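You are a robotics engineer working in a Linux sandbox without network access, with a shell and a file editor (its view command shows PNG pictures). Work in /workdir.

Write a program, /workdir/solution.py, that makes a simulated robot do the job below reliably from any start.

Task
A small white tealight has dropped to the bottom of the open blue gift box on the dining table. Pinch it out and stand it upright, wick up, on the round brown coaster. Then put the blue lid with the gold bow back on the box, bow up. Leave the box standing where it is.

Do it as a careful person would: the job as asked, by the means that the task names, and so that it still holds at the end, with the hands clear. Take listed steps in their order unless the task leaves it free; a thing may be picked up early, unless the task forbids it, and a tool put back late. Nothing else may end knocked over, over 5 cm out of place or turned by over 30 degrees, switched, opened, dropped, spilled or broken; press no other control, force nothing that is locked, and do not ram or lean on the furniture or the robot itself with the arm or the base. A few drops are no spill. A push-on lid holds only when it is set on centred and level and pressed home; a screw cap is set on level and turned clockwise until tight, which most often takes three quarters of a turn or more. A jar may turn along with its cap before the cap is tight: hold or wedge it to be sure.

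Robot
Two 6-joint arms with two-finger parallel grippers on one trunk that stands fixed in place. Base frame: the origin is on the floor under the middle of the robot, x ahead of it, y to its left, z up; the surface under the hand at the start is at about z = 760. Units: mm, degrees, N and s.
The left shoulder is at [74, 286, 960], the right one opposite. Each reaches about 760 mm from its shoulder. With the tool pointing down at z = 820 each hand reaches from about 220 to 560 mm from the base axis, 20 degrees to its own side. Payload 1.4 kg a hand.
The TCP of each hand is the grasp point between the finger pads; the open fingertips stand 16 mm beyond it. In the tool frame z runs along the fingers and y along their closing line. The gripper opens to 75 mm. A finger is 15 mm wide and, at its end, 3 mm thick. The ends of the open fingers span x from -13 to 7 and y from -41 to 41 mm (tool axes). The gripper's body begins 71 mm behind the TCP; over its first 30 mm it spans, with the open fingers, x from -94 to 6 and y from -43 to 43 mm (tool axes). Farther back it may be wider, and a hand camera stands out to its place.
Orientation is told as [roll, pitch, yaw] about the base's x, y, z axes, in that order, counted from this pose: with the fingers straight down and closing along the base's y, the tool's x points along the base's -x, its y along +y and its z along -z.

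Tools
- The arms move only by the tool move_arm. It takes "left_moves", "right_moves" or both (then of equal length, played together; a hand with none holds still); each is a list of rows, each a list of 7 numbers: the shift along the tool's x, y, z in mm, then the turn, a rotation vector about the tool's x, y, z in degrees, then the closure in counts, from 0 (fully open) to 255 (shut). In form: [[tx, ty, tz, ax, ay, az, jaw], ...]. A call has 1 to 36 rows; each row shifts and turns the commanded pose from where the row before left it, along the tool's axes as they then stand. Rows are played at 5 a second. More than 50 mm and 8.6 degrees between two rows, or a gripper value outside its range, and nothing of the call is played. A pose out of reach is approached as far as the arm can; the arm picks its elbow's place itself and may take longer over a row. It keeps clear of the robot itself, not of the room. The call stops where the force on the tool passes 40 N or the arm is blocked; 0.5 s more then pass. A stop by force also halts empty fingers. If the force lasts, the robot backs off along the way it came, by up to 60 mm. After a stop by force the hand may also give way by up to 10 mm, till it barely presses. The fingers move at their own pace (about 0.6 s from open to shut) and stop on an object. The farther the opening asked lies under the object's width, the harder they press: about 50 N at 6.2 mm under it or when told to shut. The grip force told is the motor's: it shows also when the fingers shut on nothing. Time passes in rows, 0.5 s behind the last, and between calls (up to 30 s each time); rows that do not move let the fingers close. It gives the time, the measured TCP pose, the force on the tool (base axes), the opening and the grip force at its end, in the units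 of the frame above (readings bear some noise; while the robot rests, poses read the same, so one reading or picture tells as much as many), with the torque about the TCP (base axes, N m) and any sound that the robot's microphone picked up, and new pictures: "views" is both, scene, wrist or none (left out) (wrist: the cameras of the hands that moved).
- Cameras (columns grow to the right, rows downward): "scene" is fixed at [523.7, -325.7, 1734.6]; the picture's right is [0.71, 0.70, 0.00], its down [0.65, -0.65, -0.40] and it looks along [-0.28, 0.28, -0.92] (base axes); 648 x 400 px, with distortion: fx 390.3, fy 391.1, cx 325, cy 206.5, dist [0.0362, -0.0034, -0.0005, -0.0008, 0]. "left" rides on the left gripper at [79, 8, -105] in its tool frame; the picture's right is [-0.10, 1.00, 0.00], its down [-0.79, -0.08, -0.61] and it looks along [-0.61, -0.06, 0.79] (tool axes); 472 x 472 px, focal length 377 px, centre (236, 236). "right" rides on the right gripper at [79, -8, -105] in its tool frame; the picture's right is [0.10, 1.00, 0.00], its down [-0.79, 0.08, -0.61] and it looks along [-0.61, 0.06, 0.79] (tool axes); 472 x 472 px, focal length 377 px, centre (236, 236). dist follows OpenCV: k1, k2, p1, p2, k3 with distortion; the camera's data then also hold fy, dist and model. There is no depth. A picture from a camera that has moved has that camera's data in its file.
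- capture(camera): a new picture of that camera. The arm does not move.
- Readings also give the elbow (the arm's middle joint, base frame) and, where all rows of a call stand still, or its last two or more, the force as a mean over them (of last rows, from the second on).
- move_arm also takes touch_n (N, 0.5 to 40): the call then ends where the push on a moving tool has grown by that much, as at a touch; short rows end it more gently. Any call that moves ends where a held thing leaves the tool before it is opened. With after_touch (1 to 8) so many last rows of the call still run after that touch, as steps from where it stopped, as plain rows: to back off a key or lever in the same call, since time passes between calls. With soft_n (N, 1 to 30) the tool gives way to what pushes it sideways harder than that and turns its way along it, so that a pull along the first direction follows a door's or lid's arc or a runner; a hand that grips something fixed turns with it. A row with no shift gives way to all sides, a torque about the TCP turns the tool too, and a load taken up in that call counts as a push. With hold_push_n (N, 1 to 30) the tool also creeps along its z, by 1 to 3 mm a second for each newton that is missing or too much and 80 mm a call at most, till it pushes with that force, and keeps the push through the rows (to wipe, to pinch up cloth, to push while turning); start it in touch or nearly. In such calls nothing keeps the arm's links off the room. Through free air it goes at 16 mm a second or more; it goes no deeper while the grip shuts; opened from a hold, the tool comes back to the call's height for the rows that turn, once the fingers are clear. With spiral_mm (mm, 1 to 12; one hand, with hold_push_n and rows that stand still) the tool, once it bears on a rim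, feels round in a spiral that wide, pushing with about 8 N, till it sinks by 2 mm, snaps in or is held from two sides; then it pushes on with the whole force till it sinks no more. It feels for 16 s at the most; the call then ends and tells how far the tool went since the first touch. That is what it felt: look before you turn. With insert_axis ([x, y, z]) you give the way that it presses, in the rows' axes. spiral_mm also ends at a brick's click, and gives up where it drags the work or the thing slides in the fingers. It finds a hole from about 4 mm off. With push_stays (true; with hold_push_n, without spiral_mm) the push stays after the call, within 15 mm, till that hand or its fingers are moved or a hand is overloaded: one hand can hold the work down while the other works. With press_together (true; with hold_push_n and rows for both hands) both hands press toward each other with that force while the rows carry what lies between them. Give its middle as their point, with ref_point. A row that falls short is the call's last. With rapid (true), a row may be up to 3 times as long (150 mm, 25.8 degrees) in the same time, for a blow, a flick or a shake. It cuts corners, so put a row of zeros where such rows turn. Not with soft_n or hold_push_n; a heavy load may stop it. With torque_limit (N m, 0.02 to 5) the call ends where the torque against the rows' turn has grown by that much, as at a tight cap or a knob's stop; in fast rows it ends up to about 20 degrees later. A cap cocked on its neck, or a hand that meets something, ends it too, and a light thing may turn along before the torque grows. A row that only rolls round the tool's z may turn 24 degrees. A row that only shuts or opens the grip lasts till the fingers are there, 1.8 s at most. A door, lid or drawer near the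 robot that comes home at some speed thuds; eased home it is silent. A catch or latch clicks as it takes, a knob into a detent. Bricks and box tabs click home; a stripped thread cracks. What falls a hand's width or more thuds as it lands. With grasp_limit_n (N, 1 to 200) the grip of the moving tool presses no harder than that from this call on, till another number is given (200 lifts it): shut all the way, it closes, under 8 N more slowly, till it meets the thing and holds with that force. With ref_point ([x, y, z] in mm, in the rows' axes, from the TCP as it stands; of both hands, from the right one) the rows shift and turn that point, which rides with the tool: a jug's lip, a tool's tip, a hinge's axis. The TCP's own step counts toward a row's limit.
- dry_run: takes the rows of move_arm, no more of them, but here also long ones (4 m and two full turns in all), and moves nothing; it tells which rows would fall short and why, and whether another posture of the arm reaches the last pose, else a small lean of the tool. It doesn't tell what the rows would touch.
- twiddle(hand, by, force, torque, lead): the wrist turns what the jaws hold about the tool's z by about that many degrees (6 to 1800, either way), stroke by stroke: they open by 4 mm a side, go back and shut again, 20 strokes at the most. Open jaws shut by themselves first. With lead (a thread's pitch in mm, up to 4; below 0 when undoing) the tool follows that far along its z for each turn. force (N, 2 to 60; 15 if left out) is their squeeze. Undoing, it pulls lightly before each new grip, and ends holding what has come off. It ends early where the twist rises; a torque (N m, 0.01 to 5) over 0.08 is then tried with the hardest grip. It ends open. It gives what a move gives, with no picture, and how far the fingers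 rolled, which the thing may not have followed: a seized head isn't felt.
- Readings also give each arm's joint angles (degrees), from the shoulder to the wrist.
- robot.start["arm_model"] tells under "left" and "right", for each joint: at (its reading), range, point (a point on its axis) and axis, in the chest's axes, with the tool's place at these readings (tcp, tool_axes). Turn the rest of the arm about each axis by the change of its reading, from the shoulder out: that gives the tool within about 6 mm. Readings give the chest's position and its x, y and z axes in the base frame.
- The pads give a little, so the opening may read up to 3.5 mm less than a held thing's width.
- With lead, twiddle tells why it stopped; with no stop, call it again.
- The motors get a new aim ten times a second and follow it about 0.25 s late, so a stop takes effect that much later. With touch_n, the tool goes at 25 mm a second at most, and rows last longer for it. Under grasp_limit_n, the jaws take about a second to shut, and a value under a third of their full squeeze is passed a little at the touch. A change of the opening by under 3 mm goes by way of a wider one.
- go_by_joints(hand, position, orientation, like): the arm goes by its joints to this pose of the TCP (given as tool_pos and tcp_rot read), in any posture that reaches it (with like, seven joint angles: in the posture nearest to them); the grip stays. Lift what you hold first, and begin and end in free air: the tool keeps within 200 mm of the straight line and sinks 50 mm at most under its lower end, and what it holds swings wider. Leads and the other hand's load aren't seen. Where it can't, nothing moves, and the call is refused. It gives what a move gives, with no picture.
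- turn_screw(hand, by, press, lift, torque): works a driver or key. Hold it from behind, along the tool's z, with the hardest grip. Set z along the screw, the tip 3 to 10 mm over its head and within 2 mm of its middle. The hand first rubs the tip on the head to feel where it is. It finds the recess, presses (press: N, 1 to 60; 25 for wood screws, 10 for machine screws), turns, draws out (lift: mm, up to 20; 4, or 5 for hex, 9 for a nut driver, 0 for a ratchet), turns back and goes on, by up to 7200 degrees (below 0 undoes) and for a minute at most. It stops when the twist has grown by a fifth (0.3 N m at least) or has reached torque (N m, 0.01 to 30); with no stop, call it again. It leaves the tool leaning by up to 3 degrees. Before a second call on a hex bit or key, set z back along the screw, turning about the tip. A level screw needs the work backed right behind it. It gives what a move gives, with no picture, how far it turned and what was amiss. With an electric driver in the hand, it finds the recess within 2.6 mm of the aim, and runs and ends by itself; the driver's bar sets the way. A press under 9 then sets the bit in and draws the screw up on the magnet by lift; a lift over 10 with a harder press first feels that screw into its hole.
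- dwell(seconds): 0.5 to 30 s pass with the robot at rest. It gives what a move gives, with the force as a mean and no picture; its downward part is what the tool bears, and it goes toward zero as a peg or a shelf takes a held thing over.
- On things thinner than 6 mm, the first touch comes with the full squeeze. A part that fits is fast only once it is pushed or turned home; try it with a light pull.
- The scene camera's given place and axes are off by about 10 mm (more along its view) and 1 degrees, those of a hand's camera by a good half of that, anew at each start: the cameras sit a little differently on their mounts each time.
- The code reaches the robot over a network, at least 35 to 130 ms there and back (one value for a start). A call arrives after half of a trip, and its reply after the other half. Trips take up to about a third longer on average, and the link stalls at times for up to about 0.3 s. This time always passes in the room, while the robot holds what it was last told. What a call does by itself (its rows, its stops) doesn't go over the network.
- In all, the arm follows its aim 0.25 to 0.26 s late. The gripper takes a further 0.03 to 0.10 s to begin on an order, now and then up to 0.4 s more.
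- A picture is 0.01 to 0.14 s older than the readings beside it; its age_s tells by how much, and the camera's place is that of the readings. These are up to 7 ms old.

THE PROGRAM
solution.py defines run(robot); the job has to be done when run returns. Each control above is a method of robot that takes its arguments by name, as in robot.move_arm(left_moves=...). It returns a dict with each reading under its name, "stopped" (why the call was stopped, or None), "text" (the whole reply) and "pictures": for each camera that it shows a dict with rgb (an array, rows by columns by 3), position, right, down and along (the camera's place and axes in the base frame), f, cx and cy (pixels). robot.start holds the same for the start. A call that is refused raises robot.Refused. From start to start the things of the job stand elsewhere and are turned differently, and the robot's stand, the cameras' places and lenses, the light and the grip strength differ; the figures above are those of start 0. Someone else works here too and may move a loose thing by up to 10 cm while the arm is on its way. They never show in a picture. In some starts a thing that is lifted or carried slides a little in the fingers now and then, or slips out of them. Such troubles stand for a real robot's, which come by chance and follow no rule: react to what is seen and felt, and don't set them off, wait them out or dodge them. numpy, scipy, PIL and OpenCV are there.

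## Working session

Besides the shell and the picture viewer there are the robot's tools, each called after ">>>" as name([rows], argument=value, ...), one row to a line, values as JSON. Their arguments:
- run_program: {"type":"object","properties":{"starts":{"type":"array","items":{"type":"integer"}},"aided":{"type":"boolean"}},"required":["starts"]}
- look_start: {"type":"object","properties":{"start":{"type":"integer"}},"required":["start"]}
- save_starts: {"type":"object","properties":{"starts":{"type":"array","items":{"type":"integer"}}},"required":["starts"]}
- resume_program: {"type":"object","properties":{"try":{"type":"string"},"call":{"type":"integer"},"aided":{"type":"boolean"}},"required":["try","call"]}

Start 0 reads:
clock: 0.0
left_tool_pos: [268.0, 56.5, 1014.0]
left_tcp_rot: [-0.1, -0.5, -0.3]
left_force: [-0.6, 0.1, -0.3]
left_ft_torque: [0.0, 0.02, -0.01]
left_grip_width: 75.0
left_gripper_force: 0.0
left_joint angles: [44.2, 17.7, 0.0, 76.3, 85.6, 90.3, 43.9]
left_elbow: [131.8, 230.1, 1212.1]
right_tool_pos: [322.6, -225.4, 1013.3]
right_tcp_rot: [0.4, 0.1, 0.0]
right_force: [-0.6, -0.3, 0.4]
right_ft_torque: [0.01, -0.05, 0.01]
right_grip_width: 75.0
right_gripper_force: 0.1
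right_joint angles: [13.5, 10.0, 0.0, 86.2, 83.9, 89.6, 13.4]
right_elbow: [124.0, -285.0, 1220.0]
chest position: [-0.0, -0.0, 959.9]
chest axes: [[1.0, -0.0002, 0.0], [0.0002, 1.0, 0.0], [0.0, 0.0, 1.0]]
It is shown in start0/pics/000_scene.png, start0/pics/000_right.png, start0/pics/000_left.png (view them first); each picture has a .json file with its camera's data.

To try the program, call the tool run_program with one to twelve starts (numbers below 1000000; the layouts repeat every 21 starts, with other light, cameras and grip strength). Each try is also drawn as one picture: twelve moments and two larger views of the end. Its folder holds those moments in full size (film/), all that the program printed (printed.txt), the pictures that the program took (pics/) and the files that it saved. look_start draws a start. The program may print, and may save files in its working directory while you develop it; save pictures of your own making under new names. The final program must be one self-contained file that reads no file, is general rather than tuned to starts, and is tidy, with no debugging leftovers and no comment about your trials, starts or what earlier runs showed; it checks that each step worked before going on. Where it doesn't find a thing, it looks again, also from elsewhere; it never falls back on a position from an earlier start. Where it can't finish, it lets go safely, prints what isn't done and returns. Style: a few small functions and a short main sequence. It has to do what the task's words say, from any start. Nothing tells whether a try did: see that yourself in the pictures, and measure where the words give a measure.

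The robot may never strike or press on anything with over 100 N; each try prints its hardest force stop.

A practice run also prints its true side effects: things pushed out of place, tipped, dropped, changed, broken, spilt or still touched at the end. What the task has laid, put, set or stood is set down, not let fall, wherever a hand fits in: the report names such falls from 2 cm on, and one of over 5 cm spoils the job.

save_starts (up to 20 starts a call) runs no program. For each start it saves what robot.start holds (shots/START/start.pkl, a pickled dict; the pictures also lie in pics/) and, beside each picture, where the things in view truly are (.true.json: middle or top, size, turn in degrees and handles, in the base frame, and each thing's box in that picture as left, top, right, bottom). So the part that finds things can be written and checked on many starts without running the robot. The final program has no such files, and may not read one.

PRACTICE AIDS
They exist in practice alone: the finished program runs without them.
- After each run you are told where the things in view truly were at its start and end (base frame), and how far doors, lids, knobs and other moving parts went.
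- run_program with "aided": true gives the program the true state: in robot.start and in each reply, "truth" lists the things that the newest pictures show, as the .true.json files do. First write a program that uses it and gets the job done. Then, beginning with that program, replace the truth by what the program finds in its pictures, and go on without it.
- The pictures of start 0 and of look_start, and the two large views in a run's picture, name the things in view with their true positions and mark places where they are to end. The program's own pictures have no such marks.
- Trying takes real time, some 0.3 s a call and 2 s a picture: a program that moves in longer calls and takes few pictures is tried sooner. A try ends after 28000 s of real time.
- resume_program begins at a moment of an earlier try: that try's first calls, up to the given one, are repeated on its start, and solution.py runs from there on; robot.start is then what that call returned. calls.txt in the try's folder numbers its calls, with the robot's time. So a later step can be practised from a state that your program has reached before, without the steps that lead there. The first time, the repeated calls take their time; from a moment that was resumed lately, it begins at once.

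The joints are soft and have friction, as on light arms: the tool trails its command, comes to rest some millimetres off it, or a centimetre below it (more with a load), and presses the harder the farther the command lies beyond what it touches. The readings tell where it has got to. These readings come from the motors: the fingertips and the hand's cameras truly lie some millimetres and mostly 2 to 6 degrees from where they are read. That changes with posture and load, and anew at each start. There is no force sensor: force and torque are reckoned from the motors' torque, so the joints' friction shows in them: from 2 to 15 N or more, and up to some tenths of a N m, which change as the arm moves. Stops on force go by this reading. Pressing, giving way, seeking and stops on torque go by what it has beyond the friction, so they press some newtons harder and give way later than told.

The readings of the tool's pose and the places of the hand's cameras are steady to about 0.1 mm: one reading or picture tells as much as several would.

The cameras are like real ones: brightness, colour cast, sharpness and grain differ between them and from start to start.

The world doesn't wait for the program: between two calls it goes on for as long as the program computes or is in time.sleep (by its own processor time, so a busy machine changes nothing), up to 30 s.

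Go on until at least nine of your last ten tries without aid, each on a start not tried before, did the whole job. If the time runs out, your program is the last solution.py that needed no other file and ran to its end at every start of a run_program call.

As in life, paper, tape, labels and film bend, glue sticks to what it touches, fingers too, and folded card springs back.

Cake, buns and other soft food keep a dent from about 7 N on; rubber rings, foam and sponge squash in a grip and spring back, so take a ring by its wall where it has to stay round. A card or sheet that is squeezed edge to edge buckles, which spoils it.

```bash
cd /workdir; ls -laR . | head -50; cat start0/pics/*.json; nproc; python3 -V; python3 -c "import cv2, scipy, numpy; print(cv2.__version__, scipy.__version__, numpy.__version__)"
```

```text
.:
total 16
drwxr-xr-x  4 agent agent 4096 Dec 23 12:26 .
drwxr-xr-x 22 root  root  4096 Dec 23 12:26 ..
drwxr-xr-x  2 agent agent 4096 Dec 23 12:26 pics
drwxr-xr-x  3 agent agent 4096 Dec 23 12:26 start0

./pics:
total 8
drwxr-xr-x 2 agent agent 4096 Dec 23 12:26 .
drwxr-xr-x 4 agent agent 4096 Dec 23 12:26 ..

./start0:
total 12
drwxr-xr-x 3 agent agent 4096 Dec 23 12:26 .
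drwxr-xr-x 4 agent agent 4096 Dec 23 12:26 ..
drwxr-xr-x 2 agent agent 4096 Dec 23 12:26 pics

./start0/pics:
total 1032
drwxr-xr-x 2 agent agent   4096 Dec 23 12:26 .
drwxr-xr-x 3 agent agent   4096 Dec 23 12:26 ..
-rw-r--r-- 1 agent agent    195 Jan  1  1970 000_left.json
-rw-r--r-- 1 agent agent 285061 Jan  1  1970 000_left.png
-rw-r--r-- 1 agent agent    195 Jan  1  1970 000_right.json
-rw-r--r-- 1 agent agent 319500 Jan  1  1970 000_right.png
-rw-r--r-- 1 agent agent    276 Jan  1  1970 000_scene.json
-rw-r--r-- 1 agent agent 424660 Jan  1  1970 000_scene.png
{"position": [187.4, 65.3, 1117.9], "right": [0.1034, 0.9946, -0.0003], "down": [0.781, -0.081, 0.6193], "along": [0.6159, -0.0643, -0.7851], "f": 376.9, "cx": 236.0, "cy": 236.0, "age_s": 0.037}{"position": [243.3, -233.5, 1118.7], "right": [-0.0969, 0.9953, 0.0073], "down": [0.7879, 0.0723, 0.6115], "along": [0.6081, 0.065, -0.7912], "f": 376.9, "cx": 236.0, "cy": 236.0, "age_s": 0.05}{"position": [523.7, -325.7, 1734.6], "right": [0.7093, 0.7049, 0.0], "down": [0.6468, -0.6507, -0.3978], "along": [-0.2804, 0.2821, -0.9175], "f": 390.3, "cx": 325.0, "cy": 206.5, "fy": 391.1, "dist": [0.0362, -0.0034, -0.0005, -0.0008, 0], "model": "radial", "age_s": 0.054}2
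Python 3.13.15
4.12.0 1.16.1 2.3.5
```

View /workdir/start0/pics/000_scene.png

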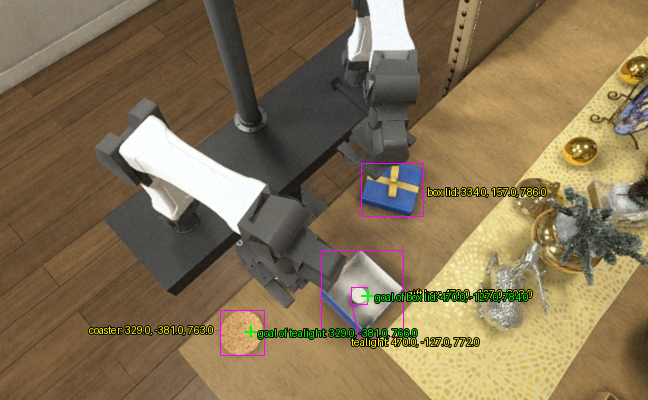

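View /workdir/start0/pics/000_right.png

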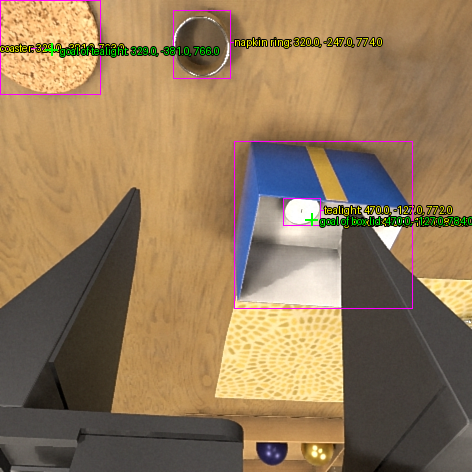

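View /workdir/start0/pics/000_left.png

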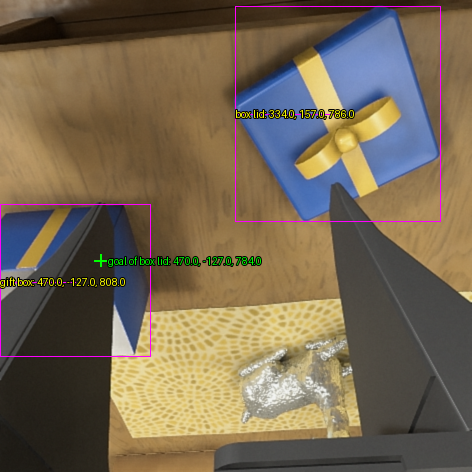

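>>> save_starts(starts=[0,1,2,3,4,5,6,7,8,9,10,11,12,13,14,15,16,17,18,19])

```text
shots/0: start.pkl, pics/000_scene.true.json, pics/000_right.true.json, pics/000_left.true.json
shots/1: start.pkl, pics/000_scene.true.json, pics/000_right.true.json, pics/000_left.true.json
shots/2: start.pkl, pics/000_scene.true.json, pics/000_right.true.json, pics/000_left.true.json
shots/3: start.pkl, pics/000_scene.true.json, pics/000_right.true.json, pics/000_left.true.json
shots/4: start.pkl, pics/000_scene.true.json, pics/000_right.true.json, pics/000_left.true.json
shots/5: start.pkl, pics/000_scene.true.json, pics/000_right.true.json, pics/000_left.true.json
shots/6: start.pkl, pics/000_scene.true.json, pics/000_right.true.json, pics/000_left.true.json
shots/7: start.pkl, pics/000_scene.true.json, pics/000_right.true.json, pics/000_left.true.json
shots/8: start.pkl, pics/000_scene.true.json, pics/000_right.true.json, pics/000_left.true.json
shots/9: start.pkl, pics/000_scene.true.json, pics/000_right.true.json, pics/000_left.true.json
shots/10: start.pkl, pics/000_scene.true.json, pics/000_right.true.json, pics/000_left.true.json
shots/11: start.pkl, pics/000_scene.true.json, pics/000_right.true.json, pics/000_left.true.json
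shots/12: start.pkl, pics/000_scene.true.json, pics/000_right.true.json, pics/000_left.true.json
shots/13: start.pkl, pics/000_scene.true.json, pics/000_right.true.json, pics/000_left.true.json
shots/14: start.pkl, pics/000_scene.true.json, pics/000_right.true.json, pics/000_left.true.json
shots/15: start.pkl, pics/000_scene.true.json, pics/000_right.true.json, pics/000_left.true.json
shots/16: start.pkl, pics/000_scene.true.json, pics/000_right.true.json, pics/000_left.true.json
shots/17: start.pkl, pics/000_scene.true.json, pics/000_right.true.json, pics/000_left.true.json
shots/18: start.pkl, pics/000_scene.true.json, pics/000_right.true.json, pics/000_left.true.json
shots/19: start.pkl, pics/000_scene.true.json, pics/000_right.true.json, pics/000_left.true.json
```

>>> save_starts(starts=[20,21,22,23,24,25,26,27,28,29,30,31,32,33,34,35,36,37,38,39])

```text
shots/20: start.pkl, pics/000_scene.true.json, pics/000_right.true.json, pics/000_left.true.json
shots/21: start.pkl, pics/000_scene.true.json, pics/000_right.true.json, pics/000_left.true.json
shots/22: start.pkl, pics/000_scene.true.json, pics/000_right.true.json, pics/000_left.true.json
shots/23: start.pkl, pics/000_scene.true.json, pics/000_right.true.json, pics/000_left.true.json
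shots/24: start.pkl, pics/000_scene.true.json, pics/000_right.true.json, pics/000_left.true.json
shots/25: start.pkl, pics/000_scene.true.json, pics/000_right.true.json, pics/000_left.true.json
shots/26: start.pkl, pics/000_scene.true.json, pics/000_right.true.json, pics/000_left.true.json
shots/27: start.pkl, pics/000_scene.true.json, pics/000_right.true.json, pics/000_left.true.json
shots/28: start.pkl, pics/000_scene.true.json, pics/000_right.true.json, pics/000_left.true.json
shots/29: start.pkl, pics/000_scene.true.json, pics/000_right.true.json, pics/000_left.true.json
shots/30: start.pkl, pics/000_scene.true.json, pics/000_right.true.json, pics/000_left.true.json
shots/31: start.pkl, pics/000_scene.true.json, pics/000_right.true.json, pics/000_left.true.json
shots/32: start.pkl, pics/000_scene.true.json, pics/000_right.true.json, pics/000_left.true.json
shots/33: start.pkl, pics/000_scene.true.json, pics/000_right.true.json, pics/000_left.true.json
shots/34: start.pkl, pics/000_scene.true.json, pics/000_right.true.json, pics/000_left.true.json
shots/35: start.pkl, pics/000_scene.true.json, pics/000_right.true.json, pics/000_left.true.json
shots/36: start.pkl, pics/000_scene.true.json, pics/000_right.true.json, pics/000_left.true.json
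shots/37: start.pkl, pics/000_scene.true.json, pics/000_right.true.json, pics/000_left.true.json
shots/38: start.pkl, pics/000_scene.true.json, pics/000_right.true.json, pics/000_left.true.json
shots/39: start.pkl, pics/000_scene.true.json, pics/000_right.true.json, pics/000_left.true.json
```

```bash
cd /workdir; ls shots/0 shots/0/pics; cat shots/0/pics/*.true.json; python3 -c "
import pickle, pprint
d=pickle.load(open('shots/0/start.pkl','rb'))
for k,v in d.items():
    if k=='pictures':
        for c,p in v.items():
            print(c,{a:(b if a!='rgb' else b.shape) for a,b in p.items()})
    else:
        print(k,':'); pprint.pprint(v,width=200,compact=True)
"
```

```text
shots/0:
pics
start.pkl

shots/0/pics:
000_left.json
000_left.png
000_left.true.json
000_right.json
000_right.png
000_right.true.json
000_scene.json
000_scene.png
000_scene.true.json
{"time_s": 0.0, "things": [{"name": "tealight", "centre": [470.0, -127.0, 772.0], "size": [38.0, 38.0, 17.0], "yaw": -90.0, "tilt": 0, "foot_top_z": [764.0, 781.0]}, {"name": "coaster", "top": [329.0, -381.0, 766.0], "size": [80.0, 80.0], "yaw": 41.0}, {"name": "box lid", "centre": [334.0, 157.0, 786.0], "size": [139.0, 139.0, 52.0], "yaw": 117.0, "tilt": 0, "foot_top_z": [760.0, 812.0], "box": [235, 6, 440, 221]}, {"name": "gift box", "centre": [470.0, -127.0, 808.0], "size": [131.0, 131.0, 97.0], "yaw": -90.0, "tilt": 0, "foot_top_z": [760.0, 857.0], "box": [0, 204, 150, 356]}, {"name": "napkin ring", "centre": [320.0, -247.0, 774.0], "size": [46.0, 46.0, 28.0], "yaw": -90.0, "tilt": 0, "foot_top_z": [760.0, 788.0]}, {"name": "coaster", "centre": [329.0, -381.0, 763.0], "size": [100.0, 100.0, 6.0], "yaw": 41.0, "tilt": 0, "foot_top_z": [760.0, 766.0]}]}{"time_s": 0.0, "things": [{"name": "tealight", "centre": [470.0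, -127.0, 772.0], "size": [38.0, 38.0, 17.0], "yaw": -90.0, "tilt": 0, "foot_top_z": [764.0, 781.0], "box": [283, 198, 320, 225]}, {"name": "coaster", "top": [329.0, -381.0, 766.0], "size": [80.0, 80.0], "yaw": 41.0}, {"name": "box lid", "centre": [334.0, 157.0, 786.0], "size": [139.0, 139.0, 52.0], "yaw": 117.0, "tilt": 0, "foot_top_z": [760.0, 812.0]}, {"name": "gift box", "centre": [470.0, -127.0, 808.0], "size": [131.0, 131.0, 97.0], "yaw": -90.0, "tilt": 0, "foot_top_z": [760.0, 857.0], "box": [234, 141, 412, 308]}, {"name": "napkin ring", "centre": [320.0, -247.0, 774.0], "size": [46.0, 46.0, 28.0], "yaw": -90.0, "tilt": 0, "foot_top_z": [760.0, 788.0], "box": [173, 10, 230, 78]}, {"name": "coaster", "centre": [329.0, -381.0, 763.0], "size": [100.0, 100.0, 6.0], "yaw": 41.0, "tilt": 0, "foot_top_z": [760.0, 766.0], "box": [0, 0, 100, 94]}]}{"time_s": 0.0, "things": [{"name": "tealight", "centre": [470.0, -127.0, 772.0], "size": [38.0, 38.0, 17.0], "yaw": -90.0, "tilt": 0, "foot_top_z": [764.0, 781.0], "box": [351, 287, 367, 304]}, {"name": "coaster", "top": [329.0, -381.0, 766.0], "size": [80.0, 80.0], "yaw": 41.0}, {"name": "box lid", "centre": [334.0, 157.0, 786.0], "size": [139.0, 139.0, 52.0], "yaw": 117.0, "tilt": 0, "foot_top_z": [760.0, 812.0], "box": [361, 163, 423, 216]}, {"name": "gift box", "centre": [470.0, -127.0, 808.0], "size": [131.0, 131.0, 97.0], "yaw": -90.0, "tilt": 0, "foot_top_z": [760.0, 857.0], "box": [321, 250, 403, 336]}, {"name": "napkin ring", "centre": [320.0, -247.0, 774.0], "size": [46.0, 46.0, 28.0], "yaw": -90.0, "tilt": 0, "foot_top_z": [760.0, 788.0]}, {"name": "coaster", "centre": [329.0, -381.0, 763.0], "size": [100.0, 100.0, 6.0], "yaw": 41.0, "tilt": 0, "foot_top_z": [760.0, 766.0], "box": [220, 310, 264, 355]}]}stopped :
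None
text :
('clock: 0.0\n'
 'left_tool_pos: [268.0, 56.5, 1014.0]\n'
 'left_tcp_rot: [-0.1, -0.5, -0.3]\n'
 'left_force: [-0.6, 0.1, -0.3]\n'
 'left_ft_torque: [0.0, 0.02, -0.01]\n'
 'left_grip_width: 75.0\n'
 'left_gripper_force: 0.0\n'
 'left_joint angles: [44.2, 17.7, 0.0, 76.3, 85.6, 90.3, 43.9]\n'
 'left_elbow: [131.8, 230.1, 1212.1]\n'
 'right_tool_pos: [322.6, -225.4, 1013.3]\n'
 'right_tcp_rot: [0.4, 0.1, 0.0]\n'
 'right_force: [-0.6, -0.3, 0.4]\n'
 'right_ft_torque: [0.01, -0.05, 0.01]\n'
 'right_grip_width: 75.0\n'
 'right_gripper_force: 0.1\n'
 'right_joint angles: [13.5, 10.0, 0.0, 86.2, 83.9, 89.6, 13.4]\n'
 'right_elbow: [124.0, -285.0, 1220.0]\n'
 'chest position: [-0.0, -0.0, 959.9]\n'
 'chest axes: [[1.0, -0.0002, 0.0], [0.0002, 1.0, 0.0], [0.0, 0.0, 1.0]]')
clock :
0.0
left_tool_pos :
[268.0, 56.5, 1014.0]
left_tcp_rot :
[-0.1, -0.5, -0.3]
left_force :
[-0.6, 0.1, -0.3]
left_ft_torque :
[0.0, 0.02, -0.01]
left_grip_width :
75.0
left_gripper_force :
0.0
left_joint angles :
[44.2, 17.7, 0.0, 76.3, 85.6, 90.3, 43.9]
left_elbow :
[131.8, 230.1, 1212.1]
right_tool_pos :
[322.6, -225.4, 1013.3]
right_tcp_rot :
[0.4, 0.1, 0.0]
right_force :
[-0.6, -0.3, 0.4]
right_ft_torque :
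[0.01, -0.05, 0.01]
right_grip_width :
75.0
right_gripper_force :
0.1
right_joint angles :
[13.5, 10.0, 0.0, 86.2, 83.9, 89.6, 13.4]
right_elbow :
[124.0, -285.0, 1220.0]
chest position :
[-0.0, -0.0, 959.9]
chest axes :
[[1.0, -0.0002, 0.0], [0.0002, 1.0, 0.0], [0.0, 0.0, 1.0]]
scene {'position': array([ 523.7, -325.7, 1734.6]), 'right': array([0.7093, 0.7049, 0.    ]), 'down': array([ 0.6468, -0.6507, -0.3978]), 'along': array([-0.2804,  0.2821, -0.9175]), 'f': 390.3, 'cx': 325.0, 'cy': 206.5, 'fy': 391.1, 'dist': array([ 0.0362, -0.0034, -0.0005, -0.0008,  0.    ]), 'model': 'radial', 'age_s': 0.054, 'rgb': (400, 648, 3)}
right {'position': array([ 243.3, -233.5, 1118.7]), 'right': array([-0.0969,  0.9953,  0.0073]), 'down': array([0.7879, 0.0723, 0.6115]), 'along': array([ 0.6081,  0.065 , -0.7912]), 'f': 376.9, 'cx': 236.0, 'cy': 236.0, 'age_s': 0.05, 'rgb': (472, 472, 3)}
left {'position': array([ 187.4,   65.3, 1117.9]), 'right': array([ 1.034e-01,  9.946e-01, -3.000e-04]), 'down': array([ 0.781 , -0.081 ,  0.6193]), 'along': array([ 0.6159, -0.0643, -0.7851]), 'f': 376.9, 'cx': 236.0, 'cy': 236.0, 'age_s': 0.037, 'rgb': (472, 472, 3)}
arm_model :
{'left': {'at': [44.19, 17.67, 0.0, 76.26, 85.64, 90.28, 43.92],
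          'axis': [[0.0, 0.0, -1.0], [0.697, 0.717, 0.0], [0.0, 0.0, 0.0], [0.697, 0.717, 0.0], [0.697, 0.717, 0.0], [0.717, -0.697, 0.0074], [-0.0087, 0.0017, 1.0]],
          'point': [[60.0, 300.0, -40.9], [74.3, 286.0, 0.0], [74.3, 286.0, 0.0], [131.8, 230.2, 251.5], [310.0, 57.0, 294.6], [338.7, 29.1, 220.9], [310.7, 56.5, 185.3]],
          'range': [[-148.0, 173.0], [-88.0, 118.0], [0.0, 0.0], [2.0, 175.0], [-88.0, 88.0], [2.0, 178.0], [-118.0, 118.0]],
          'slides': [False, False, False, False, False, False, False],
          'tcp': [267.9, 56.5, 53.9],
          'tool_axes': [[-1.0, 0.0047, -0.0087], [0.0047, 1.0, -0.0017], [0.0087, -0.0017, -1.0]]},
 'right': {'at': [13.46, 9.97, 0.0, 86.16, 83.9, 89.6, 13.42],
           'axis': [[0.0, 0.0, 1.0], [-0.2327, 0.9725, 0.0], [0.0, 0.0, 0.0], [-0.2327, 0.9725, 0.0], [-0.2327, 0.9725, 0.0], [-0.9725, -0.2327, 0.0006], [-0.0022, 0.0066, -1.0]],
           'point': [[60.0, -300.0, -40.9], [79.4, -295.3, 0.0], [79.4, -295.3, 0.0], [123.9, -284.7, 260.0], [367.0, -226.5, 293.5], [405.4, -217.3, 219.5], [366.9, -226.3, 184.2]],
           'range': [[-148.0, 173.0], [-88.0, 118.0], [0.0, 0.0], [2.0, 175.0], [-88.0, 88.0], [2.0, 178.0], [-118.0, 118.0]],
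           'slides': [False, False, False, False, False, False, False],
           'tcp': [322.6, -225.5, 53.3],
           'tool_axes': [[-1.0, -0.0007, 0.0022], [-0.0007, 1.0, 0.0066], [-0.0022, 0.0066, -1.0]]}}
```

```bash
cd /workdir; mkdir -p dev; cat > dev/mont.py <<'E'
import pickle,cv2,numpy as np,sys
def mont(ims,cols):
    h=max(i.shape[0] for i in ims); w=max(i.shape[1] for i in ims)
    rows=(len(ims)+cols-1)//cols
    M=np.zeros((rows*h,cols*w,3),np.uint8)
    for k,i in enumerate(ims):
        M[k//cols*h:k//cols*h+i.shape[0],k%cols*w:k%cols*w+i.shape[1]]=i
    return M
if __name__=='__main__':
  for g in range(2):
    ims=[]
    for s in range(g*12,g*12+12):
        d=pickle.load(open(f'shots/{s}/start.pkl','rb'))
        im=d['pictures']['scene']['rgb'][:,:,::-1].copy()
        cv2.putText(im,str(s),(5,25),0,0.9,(0,0,255),2)
        ims.append(im)
    cv2.imwrite(f'dev/scene{g}.png',mont(ims,3))
E
python3 dev/mont.py
```

```text
(no output)
```

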